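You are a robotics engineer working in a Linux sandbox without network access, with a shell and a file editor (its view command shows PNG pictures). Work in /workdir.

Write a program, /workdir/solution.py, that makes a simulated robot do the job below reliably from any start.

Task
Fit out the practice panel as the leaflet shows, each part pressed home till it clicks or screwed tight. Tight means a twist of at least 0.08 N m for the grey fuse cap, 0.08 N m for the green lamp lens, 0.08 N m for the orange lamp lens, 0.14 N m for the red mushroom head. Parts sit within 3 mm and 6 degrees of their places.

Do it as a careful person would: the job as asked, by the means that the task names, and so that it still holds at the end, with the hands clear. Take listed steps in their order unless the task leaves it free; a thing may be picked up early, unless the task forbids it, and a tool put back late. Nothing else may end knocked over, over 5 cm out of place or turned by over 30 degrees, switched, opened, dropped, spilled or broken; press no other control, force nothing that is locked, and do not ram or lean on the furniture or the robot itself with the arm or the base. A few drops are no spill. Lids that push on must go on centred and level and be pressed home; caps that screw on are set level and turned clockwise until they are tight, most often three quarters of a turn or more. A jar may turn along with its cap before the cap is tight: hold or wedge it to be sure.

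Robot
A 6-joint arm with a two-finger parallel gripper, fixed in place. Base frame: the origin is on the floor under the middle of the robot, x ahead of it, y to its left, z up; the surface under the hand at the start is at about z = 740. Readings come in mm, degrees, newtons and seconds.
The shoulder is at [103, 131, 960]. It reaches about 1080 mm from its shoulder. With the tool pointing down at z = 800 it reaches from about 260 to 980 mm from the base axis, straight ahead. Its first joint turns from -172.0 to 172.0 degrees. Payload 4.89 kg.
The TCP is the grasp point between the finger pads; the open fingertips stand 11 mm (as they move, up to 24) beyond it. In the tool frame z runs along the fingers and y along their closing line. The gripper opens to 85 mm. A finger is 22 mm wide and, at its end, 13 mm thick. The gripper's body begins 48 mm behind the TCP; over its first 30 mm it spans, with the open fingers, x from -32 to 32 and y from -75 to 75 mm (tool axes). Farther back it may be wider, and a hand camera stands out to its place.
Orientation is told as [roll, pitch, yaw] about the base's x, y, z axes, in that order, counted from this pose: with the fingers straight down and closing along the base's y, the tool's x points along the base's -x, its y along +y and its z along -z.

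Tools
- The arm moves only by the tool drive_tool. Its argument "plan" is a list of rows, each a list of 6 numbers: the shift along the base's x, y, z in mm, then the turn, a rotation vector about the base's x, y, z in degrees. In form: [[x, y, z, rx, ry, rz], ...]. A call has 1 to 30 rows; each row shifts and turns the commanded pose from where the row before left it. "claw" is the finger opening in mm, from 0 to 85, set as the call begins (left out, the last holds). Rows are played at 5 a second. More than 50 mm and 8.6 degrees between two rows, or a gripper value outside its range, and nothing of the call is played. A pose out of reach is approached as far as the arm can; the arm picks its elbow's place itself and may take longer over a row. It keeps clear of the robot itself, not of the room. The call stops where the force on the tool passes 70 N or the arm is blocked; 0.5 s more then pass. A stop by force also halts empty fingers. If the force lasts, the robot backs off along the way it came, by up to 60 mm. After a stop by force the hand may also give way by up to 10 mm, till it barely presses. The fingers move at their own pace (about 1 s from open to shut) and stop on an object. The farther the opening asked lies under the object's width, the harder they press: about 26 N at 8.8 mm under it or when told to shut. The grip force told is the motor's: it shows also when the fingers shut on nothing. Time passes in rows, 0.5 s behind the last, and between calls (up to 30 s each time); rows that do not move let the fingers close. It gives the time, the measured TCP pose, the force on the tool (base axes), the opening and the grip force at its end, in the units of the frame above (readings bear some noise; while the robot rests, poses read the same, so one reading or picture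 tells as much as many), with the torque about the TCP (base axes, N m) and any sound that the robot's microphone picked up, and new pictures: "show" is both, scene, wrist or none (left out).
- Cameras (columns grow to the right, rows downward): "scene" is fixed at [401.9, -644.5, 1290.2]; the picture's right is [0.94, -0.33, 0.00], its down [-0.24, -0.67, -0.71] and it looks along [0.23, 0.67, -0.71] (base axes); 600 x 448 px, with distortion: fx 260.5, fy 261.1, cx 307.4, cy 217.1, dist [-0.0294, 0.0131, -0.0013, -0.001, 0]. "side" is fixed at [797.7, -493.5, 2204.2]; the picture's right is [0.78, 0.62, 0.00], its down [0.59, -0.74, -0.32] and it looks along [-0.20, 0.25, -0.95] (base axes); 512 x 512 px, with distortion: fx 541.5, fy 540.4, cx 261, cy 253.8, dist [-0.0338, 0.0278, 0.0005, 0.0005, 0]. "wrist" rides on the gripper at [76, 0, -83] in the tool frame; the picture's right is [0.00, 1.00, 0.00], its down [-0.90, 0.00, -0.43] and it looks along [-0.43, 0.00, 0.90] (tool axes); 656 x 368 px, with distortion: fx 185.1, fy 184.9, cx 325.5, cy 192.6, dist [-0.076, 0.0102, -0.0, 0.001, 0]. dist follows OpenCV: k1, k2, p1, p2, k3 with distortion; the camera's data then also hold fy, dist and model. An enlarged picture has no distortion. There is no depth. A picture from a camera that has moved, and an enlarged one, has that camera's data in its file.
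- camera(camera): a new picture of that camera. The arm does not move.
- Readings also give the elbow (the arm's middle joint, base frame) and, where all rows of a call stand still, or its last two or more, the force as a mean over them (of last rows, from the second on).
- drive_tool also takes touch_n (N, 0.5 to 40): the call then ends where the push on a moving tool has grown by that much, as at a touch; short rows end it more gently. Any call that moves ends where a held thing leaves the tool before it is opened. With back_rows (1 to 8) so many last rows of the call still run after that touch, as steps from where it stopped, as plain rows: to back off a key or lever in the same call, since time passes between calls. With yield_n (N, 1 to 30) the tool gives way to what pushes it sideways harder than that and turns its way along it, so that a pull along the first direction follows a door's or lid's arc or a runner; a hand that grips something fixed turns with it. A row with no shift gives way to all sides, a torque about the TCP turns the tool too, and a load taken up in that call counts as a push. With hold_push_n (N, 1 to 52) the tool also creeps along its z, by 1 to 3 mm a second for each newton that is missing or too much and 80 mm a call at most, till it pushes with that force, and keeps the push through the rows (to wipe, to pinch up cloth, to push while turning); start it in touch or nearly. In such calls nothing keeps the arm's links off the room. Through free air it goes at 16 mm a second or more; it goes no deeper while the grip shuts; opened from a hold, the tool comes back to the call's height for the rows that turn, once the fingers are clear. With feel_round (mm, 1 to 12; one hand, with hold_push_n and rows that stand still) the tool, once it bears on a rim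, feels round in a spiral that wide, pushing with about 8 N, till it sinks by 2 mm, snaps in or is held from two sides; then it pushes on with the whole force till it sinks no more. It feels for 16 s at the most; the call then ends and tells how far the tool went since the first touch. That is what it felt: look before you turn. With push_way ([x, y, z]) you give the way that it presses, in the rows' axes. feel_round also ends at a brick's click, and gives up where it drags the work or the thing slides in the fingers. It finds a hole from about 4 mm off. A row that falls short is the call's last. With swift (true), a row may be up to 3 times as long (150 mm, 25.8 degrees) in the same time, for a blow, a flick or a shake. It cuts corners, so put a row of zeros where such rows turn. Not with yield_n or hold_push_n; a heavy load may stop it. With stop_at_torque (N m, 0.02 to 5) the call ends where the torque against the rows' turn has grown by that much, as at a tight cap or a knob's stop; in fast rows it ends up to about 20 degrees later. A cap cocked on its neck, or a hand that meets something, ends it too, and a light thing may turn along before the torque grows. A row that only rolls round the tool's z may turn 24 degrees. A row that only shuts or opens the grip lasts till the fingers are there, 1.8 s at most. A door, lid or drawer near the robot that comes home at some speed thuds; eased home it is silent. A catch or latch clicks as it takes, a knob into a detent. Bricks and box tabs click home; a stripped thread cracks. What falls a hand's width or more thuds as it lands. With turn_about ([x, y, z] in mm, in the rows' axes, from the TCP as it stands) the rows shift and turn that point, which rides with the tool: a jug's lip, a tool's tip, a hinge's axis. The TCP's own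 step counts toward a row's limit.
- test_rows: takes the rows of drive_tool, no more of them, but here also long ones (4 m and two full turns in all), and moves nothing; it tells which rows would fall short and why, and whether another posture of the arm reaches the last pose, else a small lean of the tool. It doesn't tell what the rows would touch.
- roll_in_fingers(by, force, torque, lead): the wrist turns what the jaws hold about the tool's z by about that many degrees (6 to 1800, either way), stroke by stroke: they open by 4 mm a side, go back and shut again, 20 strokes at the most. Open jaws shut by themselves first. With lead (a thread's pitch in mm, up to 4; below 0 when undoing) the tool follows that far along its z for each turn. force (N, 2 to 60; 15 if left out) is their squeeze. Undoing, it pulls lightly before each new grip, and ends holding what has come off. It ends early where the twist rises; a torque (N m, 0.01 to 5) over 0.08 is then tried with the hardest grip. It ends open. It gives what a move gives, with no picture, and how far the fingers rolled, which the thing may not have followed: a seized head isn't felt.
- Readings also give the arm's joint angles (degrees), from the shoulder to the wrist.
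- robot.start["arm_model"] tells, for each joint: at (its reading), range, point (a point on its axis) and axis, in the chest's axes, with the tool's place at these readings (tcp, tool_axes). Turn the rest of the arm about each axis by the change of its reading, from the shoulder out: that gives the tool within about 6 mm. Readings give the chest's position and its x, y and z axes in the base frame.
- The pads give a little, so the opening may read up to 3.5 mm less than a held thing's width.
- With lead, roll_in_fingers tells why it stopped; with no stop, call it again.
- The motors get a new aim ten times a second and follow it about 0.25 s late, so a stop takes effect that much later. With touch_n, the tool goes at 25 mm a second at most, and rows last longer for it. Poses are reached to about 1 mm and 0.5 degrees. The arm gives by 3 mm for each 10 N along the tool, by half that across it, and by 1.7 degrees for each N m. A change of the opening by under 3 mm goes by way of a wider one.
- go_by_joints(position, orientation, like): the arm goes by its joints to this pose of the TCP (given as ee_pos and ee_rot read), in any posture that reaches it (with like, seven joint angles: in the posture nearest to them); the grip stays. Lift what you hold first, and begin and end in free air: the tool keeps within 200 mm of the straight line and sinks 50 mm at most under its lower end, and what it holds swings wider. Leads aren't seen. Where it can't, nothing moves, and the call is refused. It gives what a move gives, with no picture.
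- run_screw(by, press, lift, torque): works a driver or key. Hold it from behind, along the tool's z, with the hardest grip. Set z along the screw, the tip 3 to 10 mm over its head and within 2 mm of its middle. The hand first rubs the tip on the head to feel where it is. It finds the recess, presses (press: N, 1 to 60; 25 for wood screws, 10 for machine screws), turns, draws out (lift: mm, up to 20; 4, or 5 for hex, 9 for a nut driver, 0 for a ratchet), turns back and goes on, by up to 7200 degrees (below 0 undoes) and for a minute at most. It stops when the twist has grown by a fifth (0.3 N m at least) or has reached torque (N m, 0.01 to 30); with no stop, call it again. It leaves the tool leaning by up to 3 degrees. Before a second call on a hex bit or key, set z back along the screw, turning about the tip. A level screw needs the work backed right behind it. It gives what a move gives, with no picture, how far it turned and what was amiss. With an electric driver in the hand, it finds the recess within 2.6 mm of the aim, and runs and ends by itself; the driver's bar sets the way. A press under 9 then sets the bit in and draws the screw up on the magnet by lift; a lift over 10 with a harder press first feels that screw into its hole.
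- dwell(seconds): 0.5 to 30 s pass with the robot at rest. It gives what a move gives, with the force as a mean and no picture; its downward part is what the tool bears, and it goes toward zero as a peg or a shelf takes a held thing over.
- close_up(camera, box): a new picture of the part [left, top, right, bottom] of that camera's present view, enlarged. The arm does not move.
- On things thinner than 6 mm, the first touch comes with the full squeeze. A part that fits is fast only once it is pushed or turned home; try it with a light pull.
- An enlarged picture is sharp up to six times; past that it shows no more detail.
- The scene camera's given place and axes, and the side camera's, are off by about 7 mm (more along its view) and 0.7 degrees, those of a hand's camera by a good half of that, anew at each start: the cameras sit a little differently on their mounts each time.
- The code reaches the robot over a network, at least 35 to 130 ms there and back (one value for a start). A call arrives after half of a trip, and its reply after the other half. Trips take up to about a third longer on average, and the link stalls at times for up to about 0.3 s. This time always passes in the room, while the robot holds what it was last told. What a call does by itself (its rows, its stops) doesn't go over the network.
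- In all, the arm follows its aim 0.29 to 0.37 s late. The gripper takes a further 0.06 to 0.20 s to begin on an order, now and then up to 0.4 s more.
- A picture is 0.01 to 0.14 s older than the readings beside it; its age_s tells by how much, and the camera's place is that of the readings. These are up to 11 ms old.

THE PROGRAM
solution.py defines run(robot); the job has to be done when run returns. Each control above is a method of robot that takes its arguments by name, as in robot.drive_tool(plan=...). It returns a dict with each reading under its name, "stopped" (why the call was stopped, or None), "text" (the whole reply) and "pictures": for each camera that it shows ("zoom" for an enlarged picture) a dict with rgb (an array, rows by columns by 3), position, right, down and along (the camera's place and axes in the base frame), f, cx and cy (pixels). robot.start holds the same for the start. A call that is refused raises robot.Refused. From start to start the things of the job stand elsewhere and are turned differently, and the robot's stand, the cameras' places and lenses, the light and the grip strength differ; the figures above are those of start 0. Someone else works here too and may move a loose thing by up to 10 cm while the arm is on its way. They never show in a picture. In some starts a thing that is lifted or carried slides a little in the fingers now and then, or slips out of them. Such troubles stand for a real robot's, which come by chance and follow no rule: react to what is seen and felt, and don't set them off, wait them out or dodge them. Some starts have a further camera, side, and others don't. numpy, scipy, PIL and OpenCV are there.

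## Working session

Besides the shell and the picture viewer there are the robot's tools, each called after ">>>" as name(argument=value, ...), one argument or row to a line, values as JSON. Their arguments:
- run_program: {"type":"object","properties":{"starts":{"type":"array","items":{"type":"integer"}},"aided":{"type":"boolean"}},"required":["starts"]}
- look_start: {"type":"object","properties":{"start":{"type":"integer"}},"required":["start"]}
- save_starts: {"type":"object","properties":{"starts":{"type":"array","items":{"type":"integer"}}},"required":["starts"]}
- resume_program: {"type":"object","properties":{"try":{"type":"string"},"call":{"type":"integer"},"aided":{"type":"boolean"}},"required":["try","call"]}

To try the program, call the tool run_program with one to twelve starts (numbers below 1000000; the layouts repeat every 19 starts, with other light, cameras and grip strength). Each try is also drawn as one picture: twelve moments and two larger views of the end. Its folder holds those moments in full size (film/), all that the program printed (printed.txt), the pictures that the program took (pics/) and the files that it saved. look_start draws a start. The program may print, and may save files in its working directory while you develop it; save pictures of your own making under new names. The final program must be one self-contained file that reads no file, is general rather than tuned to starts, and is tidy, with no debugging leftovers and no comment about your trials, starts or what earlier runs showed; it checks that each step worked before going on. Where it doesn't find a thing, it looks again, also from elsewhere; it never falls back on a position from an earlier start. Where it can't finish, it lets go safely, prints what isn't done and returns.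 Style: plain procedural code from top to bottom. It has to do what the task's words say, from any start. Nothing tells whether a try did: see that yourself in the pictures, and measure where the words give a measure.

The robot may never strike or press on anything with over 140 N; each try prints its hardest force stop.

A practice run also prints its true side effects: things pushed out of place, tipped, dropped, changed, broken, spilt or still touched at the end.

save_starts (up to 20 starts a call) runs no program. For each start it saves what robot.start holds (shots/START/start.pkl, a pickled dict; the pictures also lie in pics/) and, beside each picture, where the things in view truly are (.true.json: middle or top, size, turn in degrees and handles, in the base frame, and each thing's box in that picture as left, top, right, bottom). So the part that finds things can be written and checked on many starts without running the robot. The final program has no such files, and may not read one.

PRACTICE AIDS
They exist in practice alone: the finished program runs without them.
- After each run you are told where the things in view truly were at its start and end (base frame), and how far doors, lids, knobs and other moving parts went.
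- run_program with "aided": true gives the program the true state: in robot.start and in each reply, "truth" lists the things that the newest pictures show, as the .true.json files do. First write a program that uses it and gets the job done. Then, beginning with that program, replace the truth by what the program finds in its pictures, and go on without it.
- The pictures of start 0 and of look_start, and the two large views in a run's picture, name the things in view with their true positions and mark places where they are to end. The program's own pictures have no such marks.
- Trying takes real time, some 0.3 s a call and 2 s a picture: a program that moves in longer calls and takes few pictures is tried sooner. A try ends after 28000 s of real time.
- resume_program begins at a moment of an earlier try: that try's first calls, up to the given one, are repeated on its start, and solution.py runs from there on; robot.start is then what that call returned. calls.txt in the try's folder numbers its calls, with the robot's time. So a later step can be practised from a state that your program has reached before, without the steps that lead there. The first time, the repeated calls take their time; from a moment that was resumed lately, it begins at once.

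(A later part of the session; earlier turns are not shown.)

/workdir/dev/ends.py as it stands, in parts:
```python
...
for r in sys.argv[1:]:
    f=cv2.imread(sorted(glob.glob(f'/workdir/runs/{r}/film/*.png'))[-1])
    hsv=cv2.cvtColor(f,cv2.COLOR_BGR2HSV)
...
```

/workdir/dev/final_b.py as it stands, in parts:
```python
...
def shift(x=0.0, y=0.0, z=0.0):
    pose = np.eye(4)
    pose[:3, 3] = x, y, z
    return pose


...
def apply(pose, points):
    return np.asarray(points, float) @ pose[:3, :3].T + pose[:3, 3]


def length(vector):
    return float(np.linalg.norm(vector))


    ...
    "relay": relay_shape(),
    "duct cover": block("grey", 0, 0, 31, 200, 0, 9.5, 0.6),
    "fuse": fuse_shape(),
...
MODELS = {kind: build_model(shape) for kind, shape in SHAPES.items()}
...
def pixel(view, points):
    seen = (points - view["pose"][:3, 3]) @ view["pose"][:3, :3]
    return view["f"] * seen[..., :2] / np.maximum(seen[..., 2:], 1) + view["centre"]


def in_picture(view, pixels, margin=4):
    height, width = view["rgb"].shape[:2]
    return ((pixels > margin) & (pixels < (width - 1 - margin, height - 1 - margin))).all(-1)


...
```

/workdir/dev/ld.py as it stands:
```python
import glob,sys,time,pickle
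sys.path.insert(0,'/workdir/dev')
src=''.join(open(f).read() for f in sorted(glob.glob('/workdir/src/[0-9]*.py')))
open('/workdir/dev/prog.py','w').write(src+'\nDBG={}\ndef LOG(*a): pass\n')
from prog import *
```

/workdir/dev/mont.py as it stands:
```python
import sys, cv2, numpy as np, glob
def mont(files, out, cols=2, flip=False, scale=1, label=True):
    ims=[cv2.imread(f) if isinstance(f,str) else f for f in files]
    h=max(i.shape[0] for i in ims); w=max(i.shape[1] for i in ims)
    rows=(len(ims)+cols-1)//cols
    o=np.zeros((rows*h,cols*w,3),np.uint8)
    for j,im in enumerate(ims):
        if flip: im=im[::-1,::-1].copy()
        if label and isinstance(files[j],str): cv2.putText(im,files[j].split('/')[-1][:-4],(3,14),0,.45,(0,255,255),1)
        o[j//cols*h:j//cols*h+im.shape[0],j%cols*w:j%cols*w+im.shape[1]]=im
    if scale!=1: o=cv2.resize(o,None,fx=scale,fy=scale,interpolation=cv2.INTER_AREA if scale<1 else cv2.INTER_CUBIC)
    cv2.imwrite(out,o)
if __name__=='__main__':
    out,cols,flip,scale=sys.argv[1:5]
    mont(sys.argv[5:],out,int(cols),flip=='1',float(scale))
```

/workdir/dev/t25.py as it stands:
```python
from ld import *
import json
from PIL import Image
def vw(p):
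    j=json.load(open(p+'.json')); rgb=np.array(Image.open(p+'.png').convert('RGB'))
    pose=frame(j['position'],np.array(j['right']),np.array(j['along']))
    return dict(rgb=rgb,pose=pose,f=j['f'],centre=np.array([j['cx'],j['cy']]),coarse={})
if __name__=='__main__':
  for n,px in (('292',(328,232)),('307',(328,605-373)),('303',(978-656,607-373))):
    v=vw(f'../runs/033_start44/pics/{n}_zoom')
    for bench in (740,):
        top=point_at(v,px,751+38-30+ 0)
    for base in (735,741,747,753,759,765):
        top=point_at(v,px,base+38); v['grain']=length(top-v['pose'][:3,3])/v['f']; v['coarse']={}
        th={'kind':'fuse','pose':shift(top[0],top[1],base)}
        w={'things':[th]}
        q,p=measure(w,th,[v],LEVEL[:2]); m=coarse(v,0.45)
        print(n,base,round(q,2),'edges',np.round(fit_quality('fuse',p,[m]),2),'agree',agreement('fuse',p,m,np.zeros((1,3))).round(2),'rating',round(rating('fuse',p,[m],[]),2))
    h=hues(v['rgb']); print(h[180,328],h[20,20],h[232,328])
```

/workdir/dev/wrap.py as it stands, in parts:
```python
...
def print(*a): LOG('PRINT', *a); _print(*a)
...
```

View /tmp/a.png

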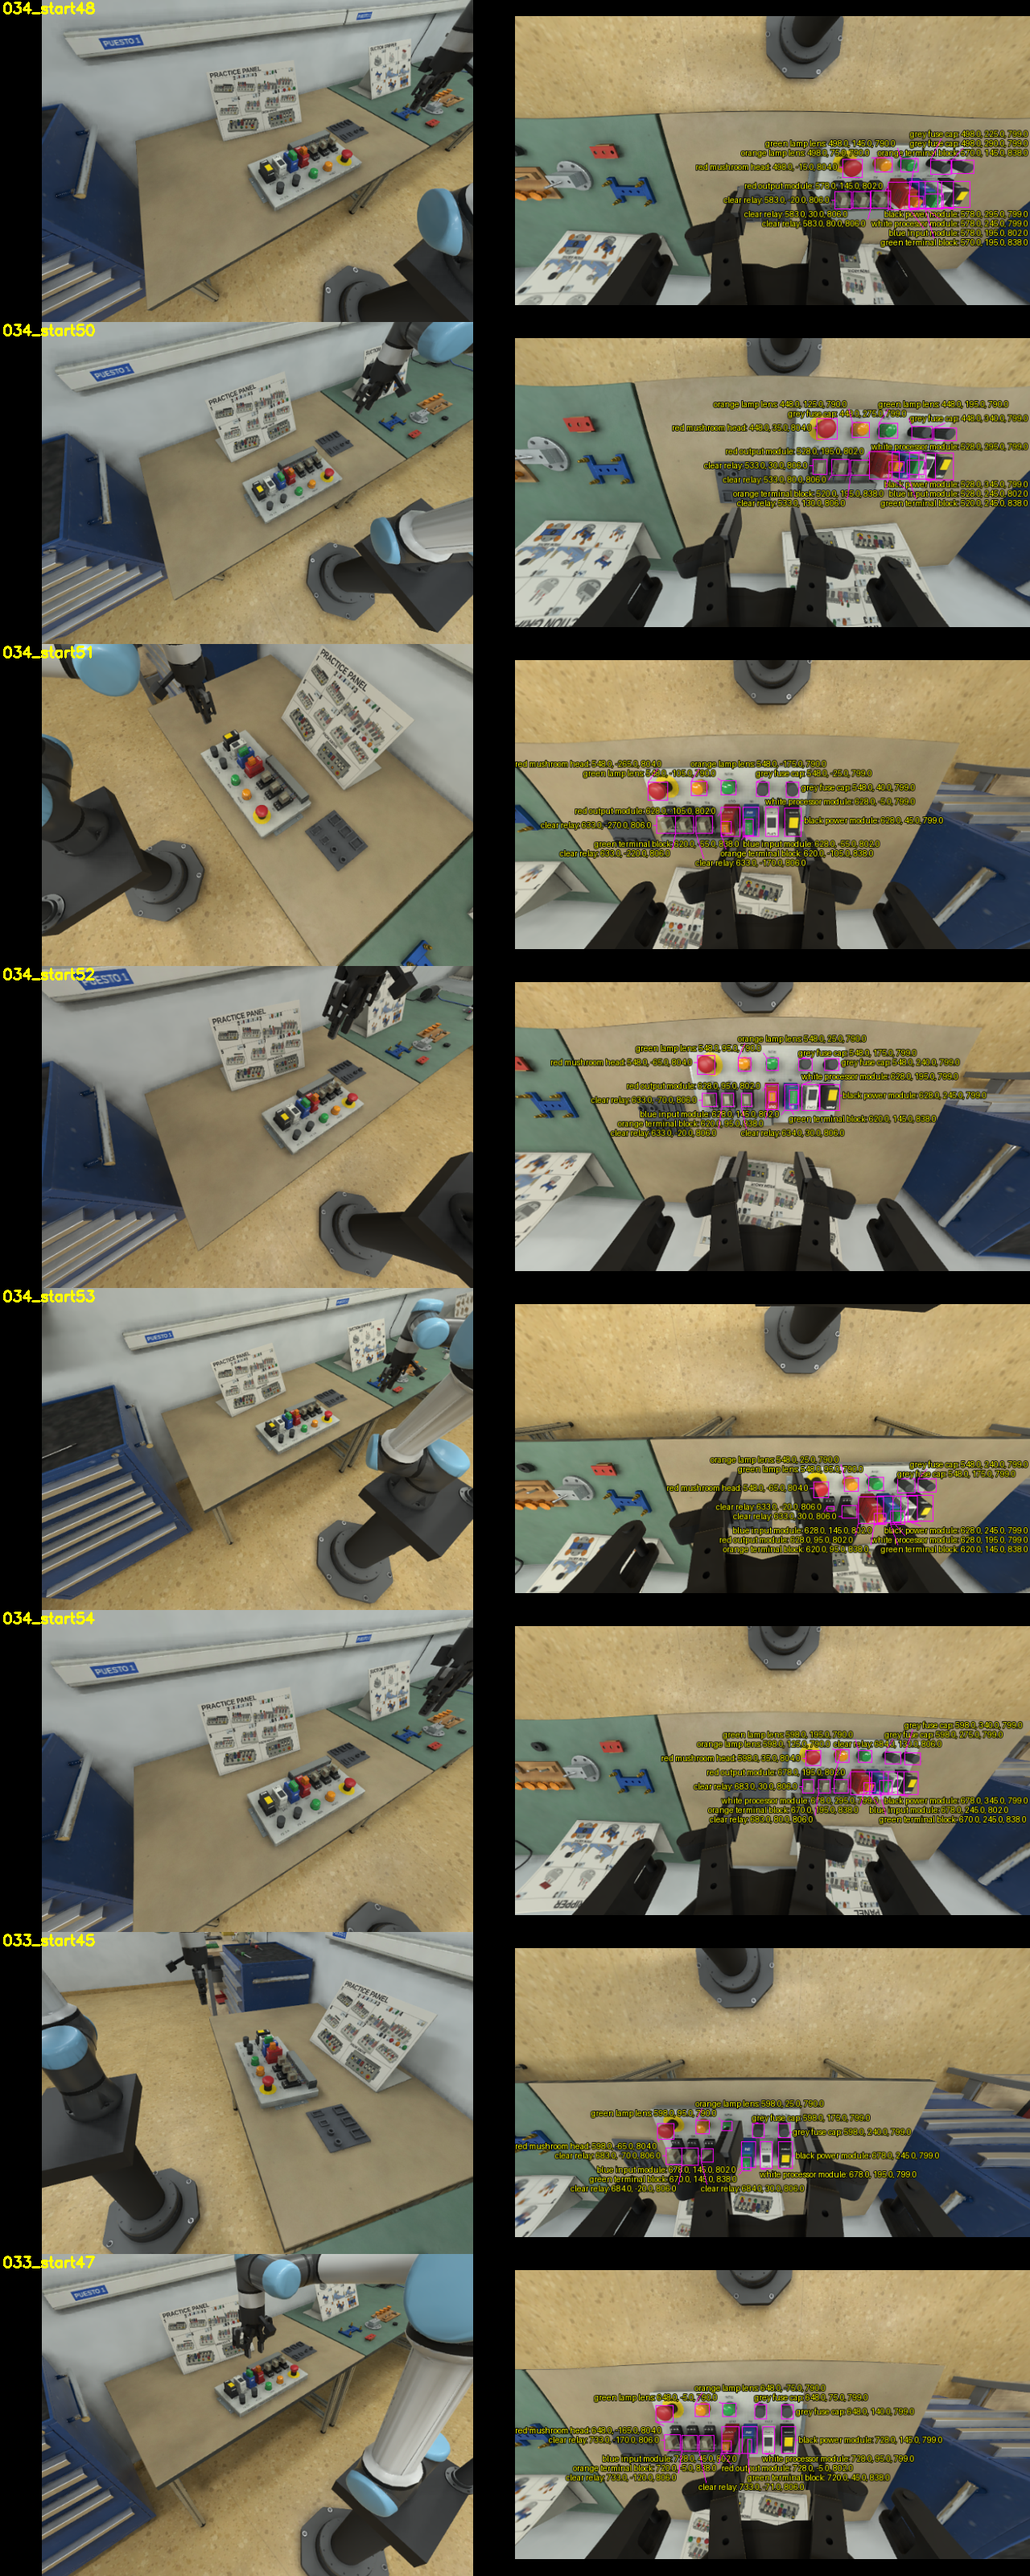

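```bash
cd /workdir/dev; cat > ducts.py <<'E'
from ld import *
from t25 import vw
from mont import mont
import os
# run:x,y of the power module's seat
ims=[]
for a in sys.argv[1:]:
    r,xy=a.split(':'); x,y=map(float,xy.split(','))
    seat=shift(x-15+83,y-165-85,740.2+51)
    fs=sorted(glob.glob(f'../runs/{r}/pics/*_zoom.json'),key=lambda f:int(os.path.basename(f).split('_')[0]))
    best=[]
    for f in fs[-14:]:
        v=vw(f[:-5]); pts=apply(seat,MODELS['duct cover']['skin']); share=in_picture(v,pixel(v,pts)).mean()
        best.append((share,f))
    share,f=max(best)
    im=cv2.imread(f[:-4]+'png'); cv2.putText(im,f'{r} {os.path.basename(f)} {share:.2f}',(3,16),0,.6,(0,255,255),2)
    e=cv2.imread(sorted(glob.glob(f'/workdir/runs/{r}/film/*.png'))[-1]); hsv=cv2.cvtColor(e,cv2.COLOR_BGR2HSV)
    print(r,share,e.shape)
    ims.append(im)
mont(ims,'/tmp/a.png',2)
E
python3 ducts.py 034_start48:578,295 034_start50:528,345 034_start51:628,45 034_start52:628,245 034_start53:628,245 034_start54:678,345 033_start45:678,245 033_start47:728,145
```

```text
034_start48 0.0 (400, 640, 3)
034_start50 0.007380073800738007 (400, 640, 3)
034_start51 0.04428044280442804 (400, 640, 3)
034_start52 0.0 (400, 640, 3)
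034_start53 0.025830258302583026 (400, 640, 3)
034_start54 0.0 (400, 640, 3)
033_start45 0.1033210332103321 (400, 640, 3)
033_start47 0.01107011070110701 (400, 640, 3)
```

View /tmp/a.png

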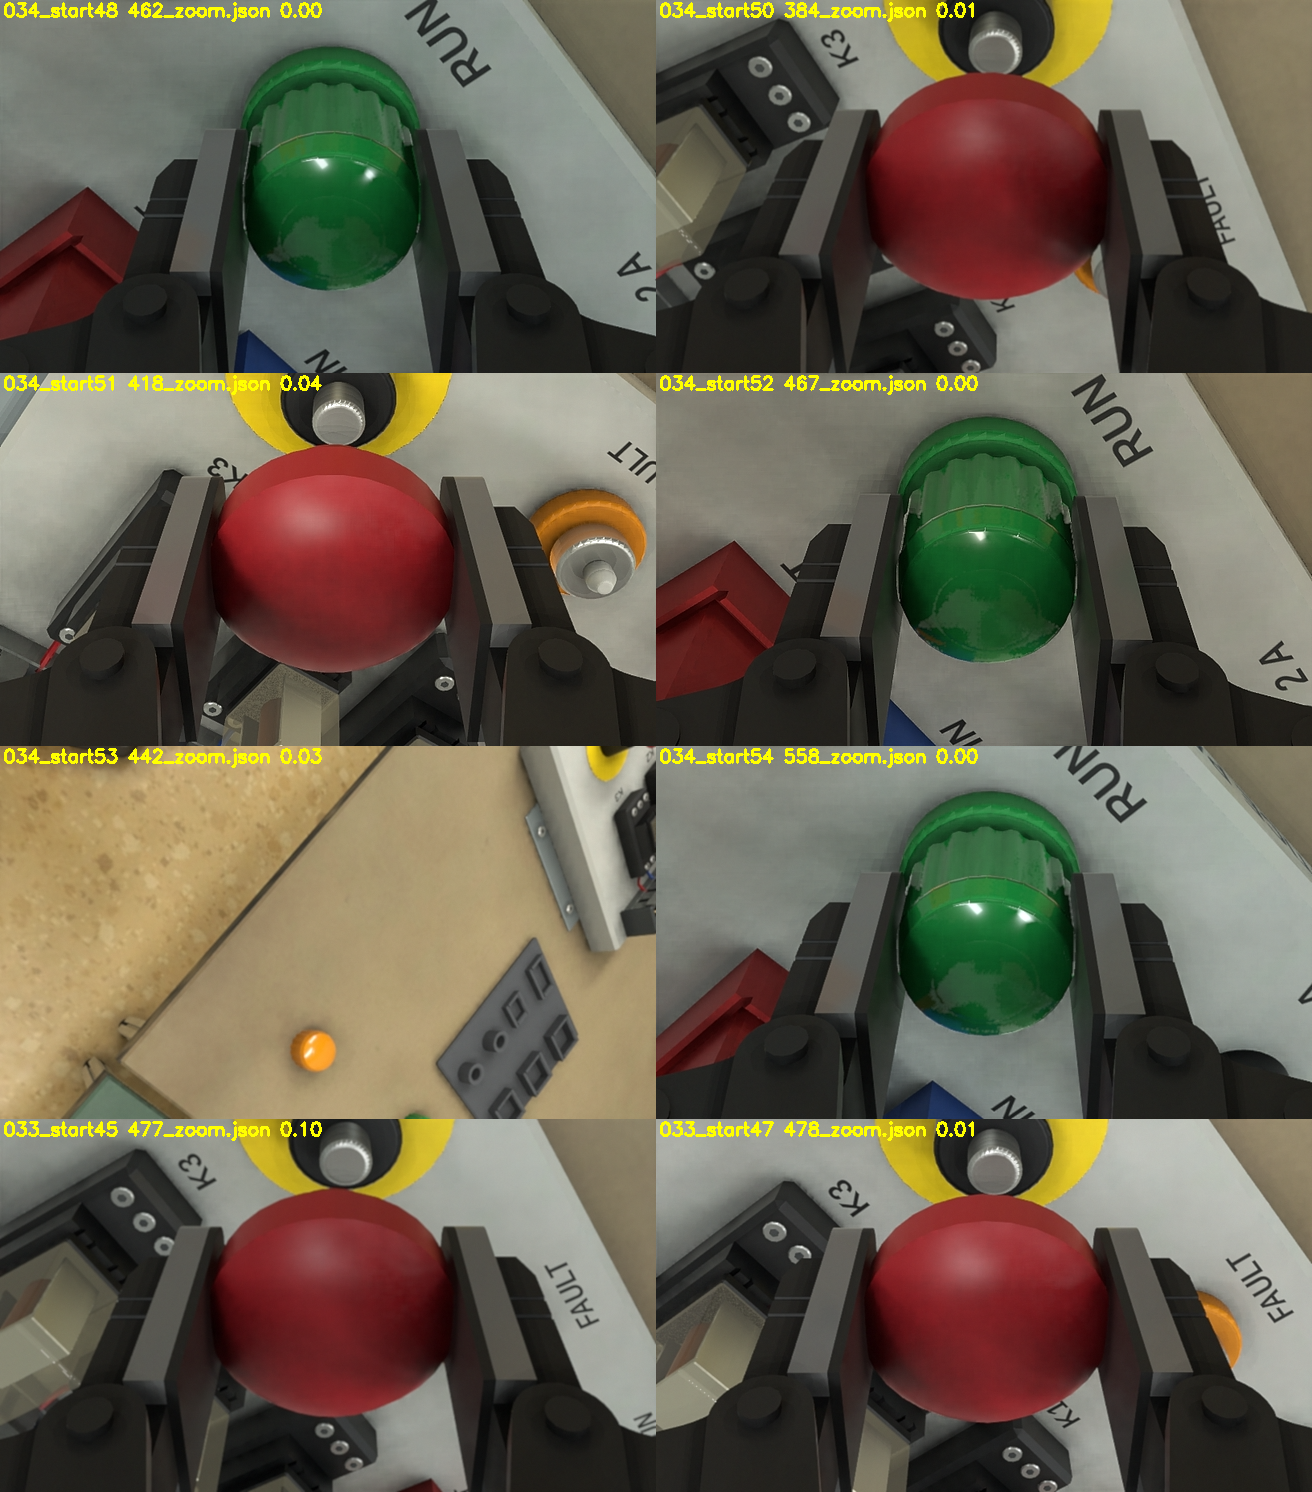

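```bash
cd /workdir/dev; cat > ducts.py <<'E'
import sys,cv2,glob,numpy as np
from mont import mont
ims=[]
for r in sys.argv[1:]:
    fs=sorted(glob.glob(f'/workdir/runs/{r}/film/*.png')); e=cv2.imread(fs[-1]); s=cv2.imread(fs[0])
    hsv=cv2.cvtColor(e,cv2.COLOR_BGR2HSV).astype(int)
    d=np.abs(e.astype(int)-s).sum(2)>60
    m=np.float32(d&(hsv[...,1]>170)&(hsv[...,2]>70)&((hsv[...,0]<6)|(hsv[...,0]>172)))
    m=cv2.GaussianBlur(m,(0,0),9); y,x=np.unravel_index(m.argmax(),m.shape)
    x0,y0=np.clip(x-75,0,490),np.clip(y-48,0,304)
    pair=[cv2.resize(i[y0:y0+96,x0:x0+150],None,fx=4.2,fy=4.2,interpolation=cv2.INTER_CUBIC) for i in (s,e)]
    im=np.hstack(pair); cv2.putText(im,r,(3,16),0,.6,(0,255,255),2); ims.append(im)
mont(ims,'/tmp/a.png',1)
E
python3 ducts.py 034_start48 034_start50 034_start51 034_start52; mv /tmp/a.png /tmp/a1.png; python3 ducts.py 034_start53 034_start54 033_start45 033_start47; mv /tmp/a.png /tmp/a2.png; ls ../runs/034_start53/pics | grep png | sort -n | tail -14 | tr '\n' ' '
```

```text
407_zoom.png 428_zoom.png 438_zoom.png 440_zoom.png 442_zoom.png 444_zoom.png 446_zoom.png 448_zoom.png 450_zoom.png 460_zoom.png 466_zoom.png 479_zoom.png 488_zoom.png 495_zoom.png 
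```

View /tmp/a1.png

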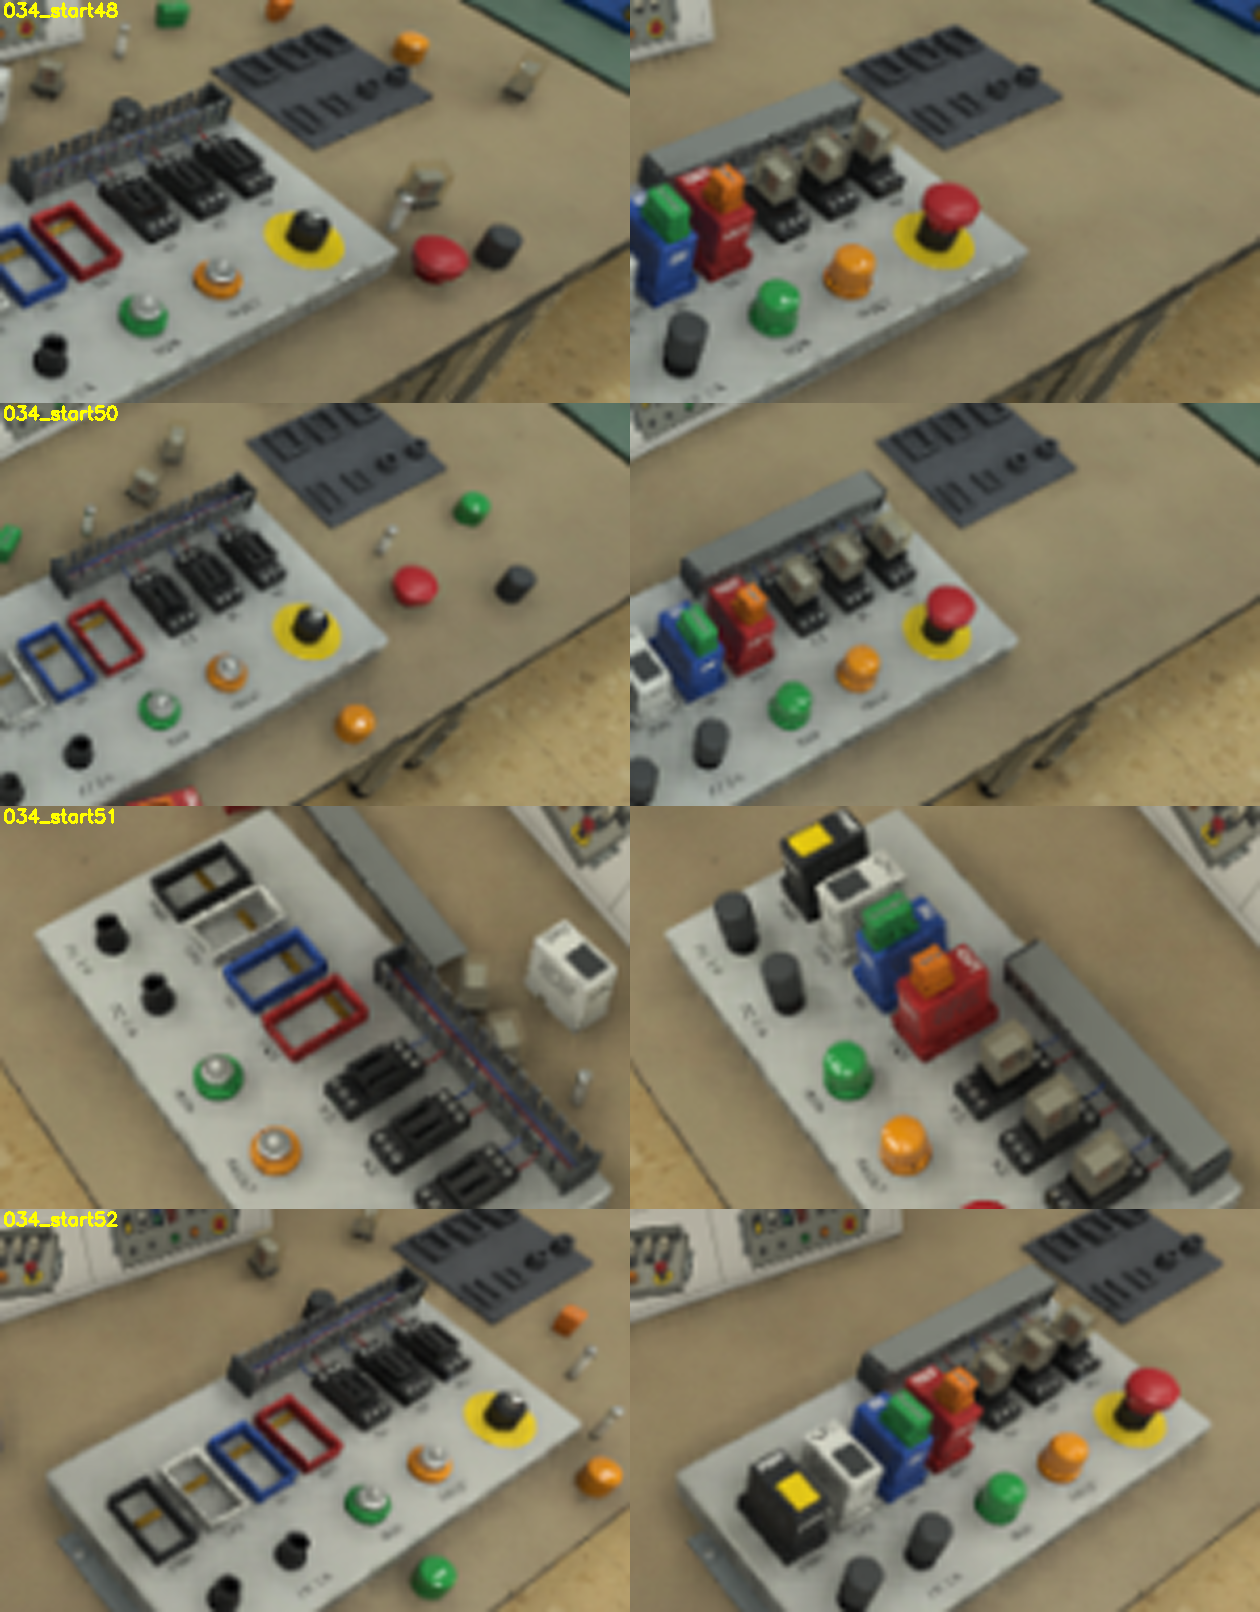

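View /tmp/a2.png

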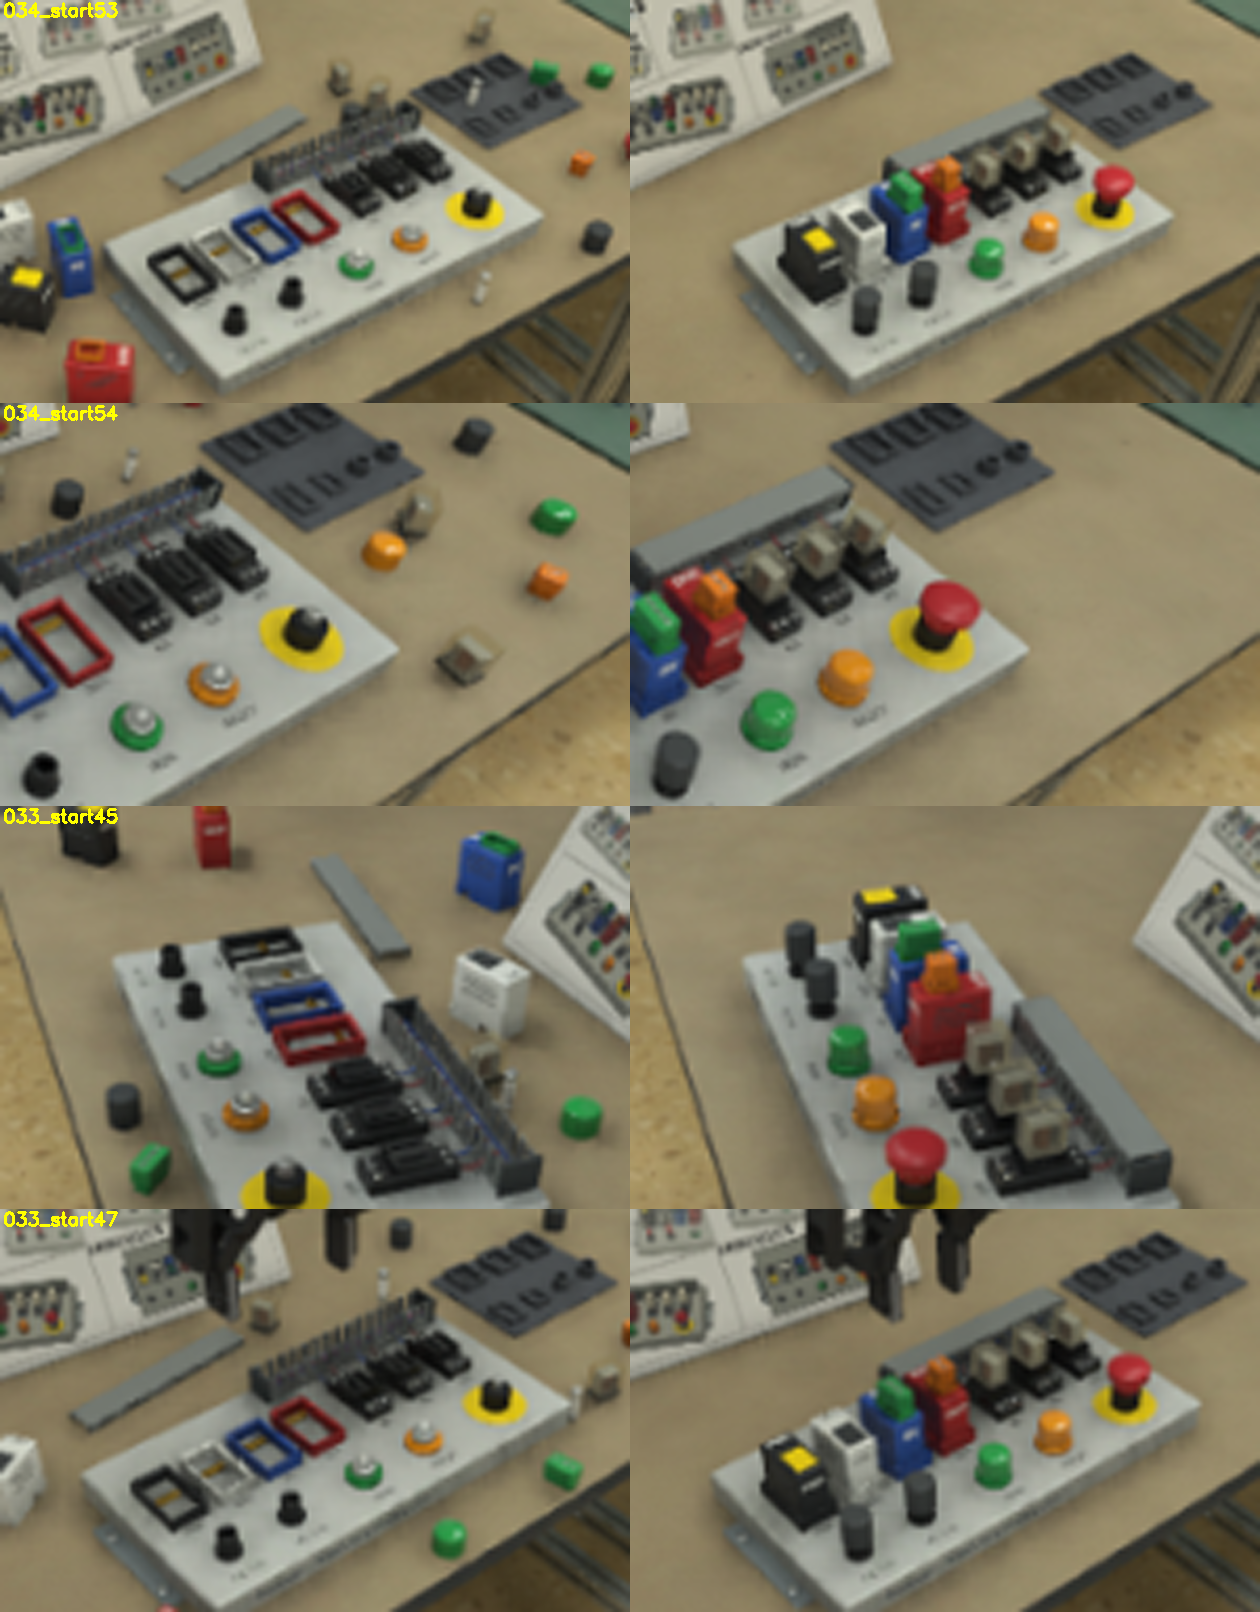

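```bash
cd /workdir/dev; python3 - <<'E'
from ld import *
from t25 import vw
from mont import mont
ims=[]
for n in (428,438,444,446,450,460):
    p=f'../runs/034_start53/pics/{n}_zoom'; v=vw(p); im=cv2.imread(p+'.png')
    px=pixel(v,np.array([474,-367,751.])); cv2.drawMarker(im,tuple(px.round().astype(int).tolist()),(255,0,255)); cv2.putText(im,str(n),(3,16),0,.6,(0,255,255),2); ims.append(im)
mont(ims,'/tmp/a.png',2)
E
```

```text
(no output)
```

View /tmp/a.png

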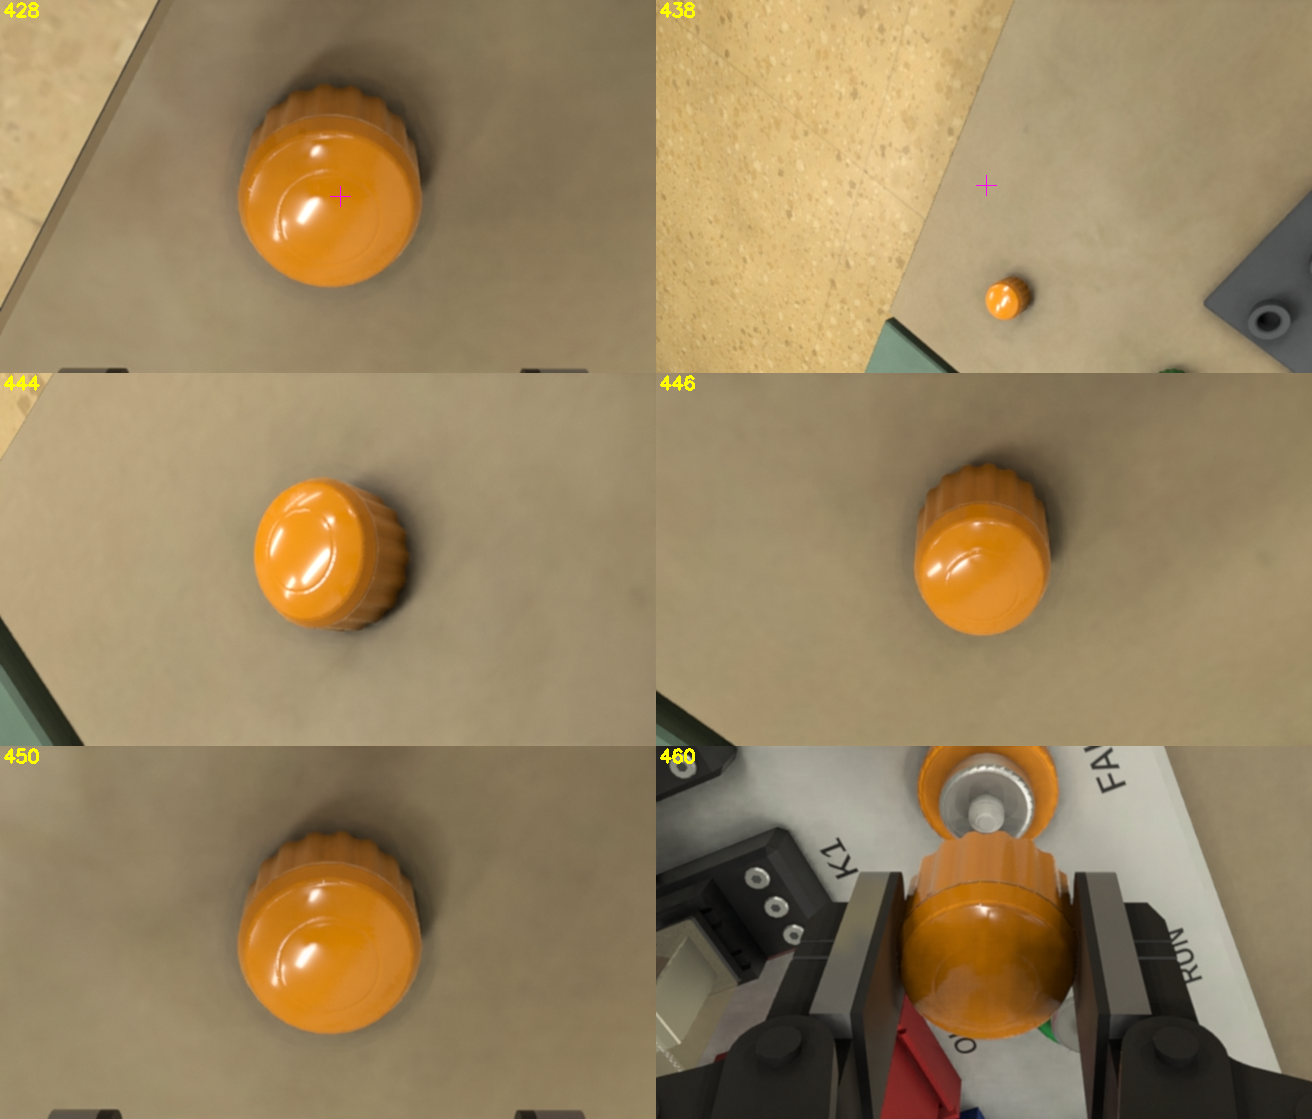

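>>> run_program(
  starts=[55,56,57,58,59,60],
)

```text
start 55: the program ran to its end; ended at 1244 s after 429 calls; force stops 0; side effects: none; picture: runs/035_start55/film.png
truly, at the start (base frame, mm): white fuse middle [488.0, -255.0, 759.0], turned 126.0 degrees; white fuse middle [836.0, -367.0, 759.0], turned -94.0 degrees; black power module middle [569.0, 511.0, 769.0], turned 98.0 degrees; white processor module middle [719.0, 316.0, 769.0], turned -24.0 degrees; blue input module middle [565.0, 382.0, 772.0], turned -9.0 degrees; red output module middle [541.0, 308.0, 772.0], turned 93.0 degrees; green terminal block middle [532.0, -447.0, 752.0], turned -15.0 degrees; orange terminal block middle [764.0, 49.0, 752.0], turned -44.0 degrees; clear relay middle [763.0, -85.0, 760.0], turned -178.0 degrees; clear relay middle [614.0, -525.0, 760.0], turned -139.0 degrees; clear relay middle [564.0, -234.0, 760.0], turned -122.0 degrees; grey fuse cap middle [859.0, -309.0, 754.0], turned -112.0 degrees; grey fuse cap middle [787.0, -189.0, 754.0], turned 154.0 degrees; green lamp lens middle [488.0, -209.0, 751.0], turned 8.0 degrees; orange lamp lens middle [524.0, -330.0, 751.0], turned 68.0 degrees; red mushroom head middle [581.0, -367.0, 754.0], turned -83.0 degrees
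truly, at the end (base frame, mm): white fuse middle [548.0, 125.0, 789.0], turned -64.0 degrees; black power module middle [628.0, 195.0, 799.0], turned -90.0 degrees; white processor module middle [628.0, 145.0, 799.0], turned -90.0 degrees; blue input module middle [628.0, 95.0, 802.0], turned -90.0 degrees; red output module middle [628.0, 45.0, 802.0], turned -90.0 degrees; green terminal block middle [620.0, 95.0, 838.0], turned -90.0 degrees; orange terminal block middle [620.0, 45.0, 838.0], turned -90.0 degrees; clear relay middle [633.0, -20.0, 806.0], turned 90.0 degrees; clear relay middle [633.0, -120.0, 806.0], turned -91.0 degrees; clear relay middle [633.0, -70.0, 806.0], turned -90.0 degrees; grey fuse cap middle [548.0, 125.0, 799.0], turned 11.0 degrees; grey fuse cap middle [548.0, 190.0, 799.0], turned -83.0 degrees; green lamp lens middle [548.0, 45.0, 790.0], turned 138.0 degrees; orange lamp lens middle [548.0, -25.0, 790.0], turned -178.0 degrees; red mushroom head middle [548.0, -115.0, 804.0], turned 19.0 degrees; grey duct lid middle [696.0, -55.0, 796.0], turned -90.0 degrees
All parts are fitted.

start 56: the program ran to its end; ended at 1204 s after 421 calls; force stops 0; side effects: none; picture: runs/035_start56/film.png
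truly, at the start (base frame, mm): white fuse middle [547.0, -360.0, 759.0], turned -172.0 degrees; white fuse middle [461.0, -23.0, 759.0], turned -106.0 degrees; black power module middle [611.0, 430.0, 769.0], turned 141.0 degrees; white processor module middle [815.0, 478.0, 769.0], turned 9.0 degrees; blue input module middle [745.0, 539.0, 772.0], turned 17.0 degrees; red output module middle [833.0, 89.0, 772.0], turned 154.0 degrees; green terminal block middle [822.0, -1.0, 752.0], turned -126.0 degrees; orange terminal block middle [697.0, -381.0, 752.0], turned 75.0 degrees; clear relay middle [529.0, -176.0, 760.0], turned -119.0 degrees; clear relay middle [485.0, -351.0, 760.0], turned 3.0 degrees; clear relay middle [898.0, -201.0, 760.0], turned -67.0 degrees; grey fuse cap middle [588.0, -200.0, 754.0], turned 38.0 degrees; grey fuse cap middle [789.0, -84.0, 754.0], turned -39.0 degrees; green lamp lens middle [518.0, -116.0, 751.0], turned -137.0 degrees; orange lamp lens middle [581.0, -137.0, 751.0], turned 108.0 degrees; red mushroom head middle [544.0, -278.0, 754.0], turned -138.0 degrees
truly, at the end (base frame, mm): black power module middle [628.0, 295.0, 799.0], turned -90.0 degrees; white processor module middle [628.0, 245.0, 799.0], turned -90.0 degrees; blue input module middle [628.0, 195.0, 802.0], turned -90.0 degrees; red output module middle [628.0, 145.0, 802.0], turned -90.0 degrees; green terminal block middle [620.0, 195.0, 838.0], turned -90.0 degrees; orange terminal block middle [620.0, 145.0, 838.0], turned -90.0 degrees; clear relay middle [633.0, 80.0, 806.0], turned -90.0 degrees; clear relay middle [633.0, -20.0, 806.0], turned -90.0 degrees; clear relay middle [633.0, 30.0, 806.0], turned -90.0 degrees; grey fuse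 cap middle [548.0, 225.0, 799.0], turned 167.0 degrees; grey fuse cap middle [548.0, 290.0, 799.0], turned 83.0 degrees; green lamp lens middle [548.0, 145.0, 790.0], turned 8.0 degrees; orange lamp lens middle [548.0, 75.0, 790.0], turned -142.0 degrees; red mushroom head middle [548.0, -15.0, 804.0], turned -31.0 degrees; grey duct lid middle [696.0, 45.0, 796.0], turned -90.0 degrees; dark parts rack middle [705.0, -215.0, 750.0], turned -90.0 degrees
All parts are fitted.

start 57: the program ran to its end; ended at 1393 s after 473 calls; force stops 0; side effects: none; picture: runs/035_start57/film.png
truly, at the start (base frame, mm): white fuse middle [669.0, 47.0, 759.0], turned 164.0 degrees; white fuse middle [683.0, -182.0, 759.0], turned 109.0 degrees; black power module middle [581.0, 355.0, 769.0], turned 150.0 degrees; white processor module middle [675.0, 184.0, 769.0], turned -73.0 degrees; blue input module middle [506.0, 310.0, 772.0], turned -128.0 degrees; red output module middle [417.0, 342.0, 772.0], turned 3.0 degrees; green terminal block middle [363.0, -145.0, 752.0], turned -46.0 degrees; orange terminal block middle [695.0, -88.0, 752.0], turned -116.0 degrees; clear relay middle [834.0, -314.0, 760.0], turned 1.0 degrees; clear relay middle [665.0, -446.0, 760.0], turned 77.0 degrees; clear relay middle [420.0, -388.0, 760.0], turned 81.0 degrees; grey fuse cap middle [394.0, -237.0, 754.0], turned -31.0 degrees; grey fuse cap middle [461.0, -515.0, 754.0], turned -72.0 degrees; green lamp lens middle [500.0, -383.0, 751.0], turned -98.0 degrees; orange lamp lens middle [355.0, -67.0, 751.0], turned -99.0 degrees; red mushroom head middle [399.0, -327.0, 754.0], turned -75.0 degrees
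truly, at the end (base frame, mm): white fuse middle [448.0, 190.0, 789.0], turned -165.0 degrees; black power module middle [528.0, 195.0, 799.0], turned -90.0 degrees; white processor module middle [528.0, 145.0, 799.0], turned -90.0 degrees; blue input module middle [528.0, 95.0, 802.0], turned -90.0 degrees; red output module middle [528.0, 45.0, 802.0], turned -90.0 degrees; green terminal block middle [520.0, 95.0, 838.0], turned -90.0 degrees; orange terminal block middle [520.0, 45.0, 838.0], turned 90.0 degrees; clear relay middle [533.0, -70.0, 806.0], turned -90.0 degrees; clear relay middle [533.0, -120.0, 806.0], turned 90.0 degrees; clear relay middle [533.0, -20.0, 806.0], turned 90.0 degrees; grey fuse cap middle [448.0, 190.0, 799.0], turned 125.0 degrees; grey fuse cap middle [448.0, 125.0, 799.0], turned 73.0 degrees; green lamp lens middle [448.0, 45.0, 790.0], turned -16.0 degrees; orange lamp lens middle [448.0, -25.0, 790.0], turned -30.0 degrees; red mushroom head middle [448.0, -115.0, 804.0], turned 35.0 degrees; grey duct lid middle [596.0, -55.0, 795.0], turned -90.0 degrees
All parts are fitted.

start 58: the program ran to its end; ended at 1299 s after 456 calls; force stops 0; side effects: none; picture: runs/035_start58/film.png
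truly, at the start (base frame, mm): white fuse middle [422.0, -155.0, 759.0], turned -21.0 degrees; white fuse middle [706.0, -119.0, 759.0], turned 96.0 degrees; black power module middle [573.0, 282.0, 769.0], turned 149.0 degrees; white processor module middle [747.0, 3.0, 769.0], turned 124.0 degrees; blue input module middle [461.0, 236.0, 772.0], turned 77.0 degrees; red output module middle [704.0, 330.0, 772.0], turned 14.0 degrees; green terminal block middle [709.0, -230.0, 752.0], turned -66.0 degrees; orange terminal block middle [476.0, -497.0, 752.0], turned -148.0 degrees; clear relay middle [908.0, -363.0, 760.0], turned 19.0 degrees; clear relay middle [633.0, -258.0, 760.0], turned 95.0 degrees; clear relay middle [810.0, -225.0, 760.0], turned 106.0 degrees; grey fuse cap middle [773.0, -89.0, 754.0], turned 115.0 degrees; grey fuse cap middle [550.0, -306.0, 754.0], turned 139.0 degrees; green lamp lens middle [421.0, -290.0, 751.0], turned 5.0 degrees; orange lamp lens middle [481.0, -286.0, 751.0], turned -39.0 degrees; red mushroom head middle [500.0, -417.0, 754.0], turned -134.0 degrees
truly, at the end (base frame, mm): white fuse middle [498.0, 140.0, 789.0], turned 9.0 degrees; white fuse middle [498.0, 75.0, 789.0], turned 96.0 degrees; black power module middle [578.0, 145.0, 799.0], turned -90.0 degrees; white processor module middle [578.0, 95.0, 799.0], turned -90.0 degrees; blue input module middle [578.0, 45.0, 802.0], turned -90.0 degrees; red output module middle [578.0, -5.0, 802.0], turned -90.0 degrees; green terminal block middle [570.0, 45.0, 838.0], turned -90.0 degrees; orange terminal block middle [570.0, -5.0, 838.0], turned -91.0 degrees; clear relay middle [583.0, -170.0, 806.0], turned -90.0 degrees; clear relay middle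 [584.0, -70.0, 806.0], turned 90.0 degrees; clear relay middle [583.0, -120.0, 806.0], turned 90.0 degrees; grey fuse cap middle [498.0, 140.0, 799.0], turned -142.0 degrees; grey fuse cap middle [498.0, 75.0, 799.0], turned -118.0 degrees; green lamp lens middle [498.0, -5.0, 790.0], turned 120.0 degrees; orange lamp lens middle [498.0, -75.0, 790.0], turned 59.0 degrees; red mushroom head middle [498.0, -165.0, 804.0], turned -25.0 degrees
relay: it slipped out of the fingers
A view is left out: the hand was stopped on its way: stopped in row 1: the held thing left the tool; the commanded pose is now the measured one
All parts are fitted.

start 59: the program ran to its end; ended at 1504 s after 537 calls; force stops 0; side effects: none; picture: runs/035_start59/film.png
truly, at the start (base frame, mm): white fuse middle [778.0, -5.0, 759.0], turned 16.0 degrees; white fuse middle [806.0, -340.0, 759.0], turned 122.0 degrees; black power module middle [564.0, 431.0, 769.0], turned -68.0 degrees; white processor module middle [910.0, 407.0, 769.0], turned 166.0 degrees; blue input module middle [546.0, 539.0, 772.0], turned -68.0 degrees; red output module middle [644.0, 420.0, 772.0], turned 155.0 degrees; green terminal block middle [814.0, -387.0, 752.0], turned 62.0 degrees; orange terminal block middle [479.0, -96.0, 752.0], turned 160.0 degrees; clear relay middle [607.0, -183.0, 750.0], turned 68.0 degrees; clear relay middle [489.0, -366.0, 760.0], turned -140.0 degrees; clear relay middle [611.0, -424.0, 760.0], turned -13.0 degrees; grey fuse cap middle [714.0, -360.0, 754.0], turned 30.0 degrees; grey fuse cap middle [548.0, -154.0, 754.0], turned -19.0 degrees; green lamp lens middle [488.0, -159.0, 751.0], turned 72.0 degrees; orange lamp lens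 middle [484.0, 11.0, 751.0], turned -88.0 degrees; red mushroom head middle [494.0, -236.0, 754.0], turned 122.0 degrees
truly, at the end (base frame, mm): white fuse middle [548.0, 290.0, 789.0], turned 46.0 degrees; white fuse middle [548.0, 224.0, 789.0], turned 167.0 degrees; black power module middle [628.0, 295.0, 799.0], turned -90.0 degrees; white processor module middle [628.0, 245.0, 799.0], turned -90.0 degrees; blue input module middle [628.0, 195.0, 802.0], turned -90.0 degrees; red output module middle [628.0, 145.0, 802.0], turned -90.0 degrees; green terminal block middle [620.0, 195.0, 838.0], turned -90.0 degrees; orange terminal block middle [620.0, 145.0, 838.0], turned -90.0 degrees; clear relay middle [633.0, -20.0, 806.0], turned -90.0 degrees; clear relay middle [633.0, 80.0, 806.0], turned -90.0 degrees; clear relay middle [633.0, 30.0, 806.0], turned -90.0 degrees; grey fuse cap middle [548.0, 225.0, 799.0], turned 167.0 degrees; grey fuse cap middle [548.0, 290.0, 799.0], turned 77.0 degrees; green lamp lens middle [548.0, 145.0, 790.0], turned 155.0 degrees; orange lamp lens middle [548.0, 75.0, 790.0], turned -9.0 degrees; red mushroom head middle [548.0, -15.0, 804.0], turned -126.0 degrees
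relay: it isn't where it was seen
relay: it isn't where it was seen
fuse cap: it isn't where it was seen
All parts are fitted.

start 60: the program ran to its end; ended at 1314 s after 475 calls; force stops 0; side effects: none; picture: runs/035_start60/film.png
truly, at the start (base frame, mm): white fuse middle [898.0, 251.0, 759.0], turned -172.0 degrees; white fuse middle [758.0, 349.0, 765.0], turned -6.0 degrees; black power module middle [79.0, 718.0, 769.0], turned 164.0 degrees; white processor module middle [551.0, 654.0, 769.0], turned 6.0 degrees; blue input module middle [291.0, 702.0, 772.0], turned -114.0 degrees; red output module middle [190.0, 761.0, 772.0], turned 151.0 degrees; green terminal block middle [612.0, 208.0, 752.0], turned -169.0 degrees; orange terminal block middle [837.0, 393.0, 748.0], turned -120.0 degrees; clear relay middle [655.0, 263.0, 760.0], turned -122.0 degrees; clear relay middle [708.0, 230.0, 760.0], turned -61.0 degrees; clear relay middle [799.0, 92.0, 760.0], turned 72.0 degrees; grey fuse cap middle [769.0, 167.0, 754.0], turned 96.0 degrees; grey fuse cap middle [936.0, 303.0, 754.0], turned 70.0 degrees; green lamp lens middle [713.0, 480.0, 751.0], turned 20.0 degrees; orange lamp lens middle [630.0, 129.0, 751.0], turned 120.0 degrees; red mushroom head middle [517.0, 240.0, 754.0], turned 66.0 degrees
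truly, at the end (base frame, mm): white fuse middle [370.0, 476.0, 789.0], turned -143.0 degrees; black power module middle [377.0, 582.0, 799.0], turned -45.0 degrees; white processor module middle [412.0, 547.0, 799.0], turned -45.0 degrees; blue input module middle [447.0, 511.0, 802.0], turned -45.0 degrees; red output module middle [483.0, 476.0, 802.0], turned -45.0 degrees; green terminal block middle [442.0, 506.0, 838.0], turned 135.0 degrees; orange terminal block middle [477.0, 470.0, 838.0], turned 135.0 degrees; clear relay middle [533.0, 434.0, 806.0], turned 135.0 degrees; clear relay middle [568.0, 398.0, 806.0], turned -45.0 degrees; clear relay middle [603.0, 363.0, 806.0], turned -45.0 degrees; grey fuse cap middle [324.0, 522.0, 799.0], turned -134.0 degrees; grey fuse cap middle [370.0, 476.0, 799.0], turned -157.0 degrees; green lamp lens middle [426.0, 419.0, 790.0], turned 91.0 degrees; orange lamp lens middle [476.0, 370.0, 790.0], turned -125.0 degrees; red mushroom head middle [539.0, 306.0, 804.0], turned 127.0 degrees; grey duct lid middle [601.0, 453.0, 796.0], turned -45.0 degrees
All parts are fitted.
```

```bash
cd /workdir/dev; python3 ducts.py 035_start58 035_start59; mv /tmp/a.png /tmp/a1.png; python3 - <<'E'
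from ld import *
from t25 import vw
from mont import mont
import os
ims=[]
for r,seats in (('035_start55',((548,190),(548,125))),('035_start56',((548,290),(548,225))),('035_start57',((448,190),(448,125))),('035_start60',((324,522),(370,476)))):
    fs=sorted(glob.glob(f'../runs/{r}/pics/*_zoom.json'),key=lambda f:int(os.path.basename(f).split('_')[0]))[-26:]
    for s in seats:
        P=np.array([*s,789.]); c=[]
        for f in fs:
            v=vw(f[:-5])
            if length(pixel(v,P)-(328,186))<25 and length(v['pose'][:3,3]-P)<230: c.append(f)
        print(r,s,[os.path.basename(f) for f in c])
        f=c[0]; im=cv2.imread(f[:-4]+'png')[40:340,170:490].copy(); cv2.putText(im,f'{r[4:]} {s} {os.path.basename(f)[:3]}',(3,16),0,.55,(0,255,255),2); ims.append(im)
mont(ims,'/tmp/a2.png',4)
E
```

```text
035_start55 (548, 190) ['289_zoom.json', '292_zoom.json']
035_start55 (548, 125) ['310_zoom.json', '313_zoom.json']
035_start56 (548, 290) ['289_zoom.json', '292_zoom.json']
035_start56 (548, 225) ['310_zoom.json', '313_zoom.json']
035_start57 (448, 190) ['326_zoom.json']
035_start57 (448, 125) ['347_zoom.json']
035_start60 (324, 522) []Traceback (most recent call last):
  File "<stdin>", line 14, in <module>
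IndexError: list index out of range
```

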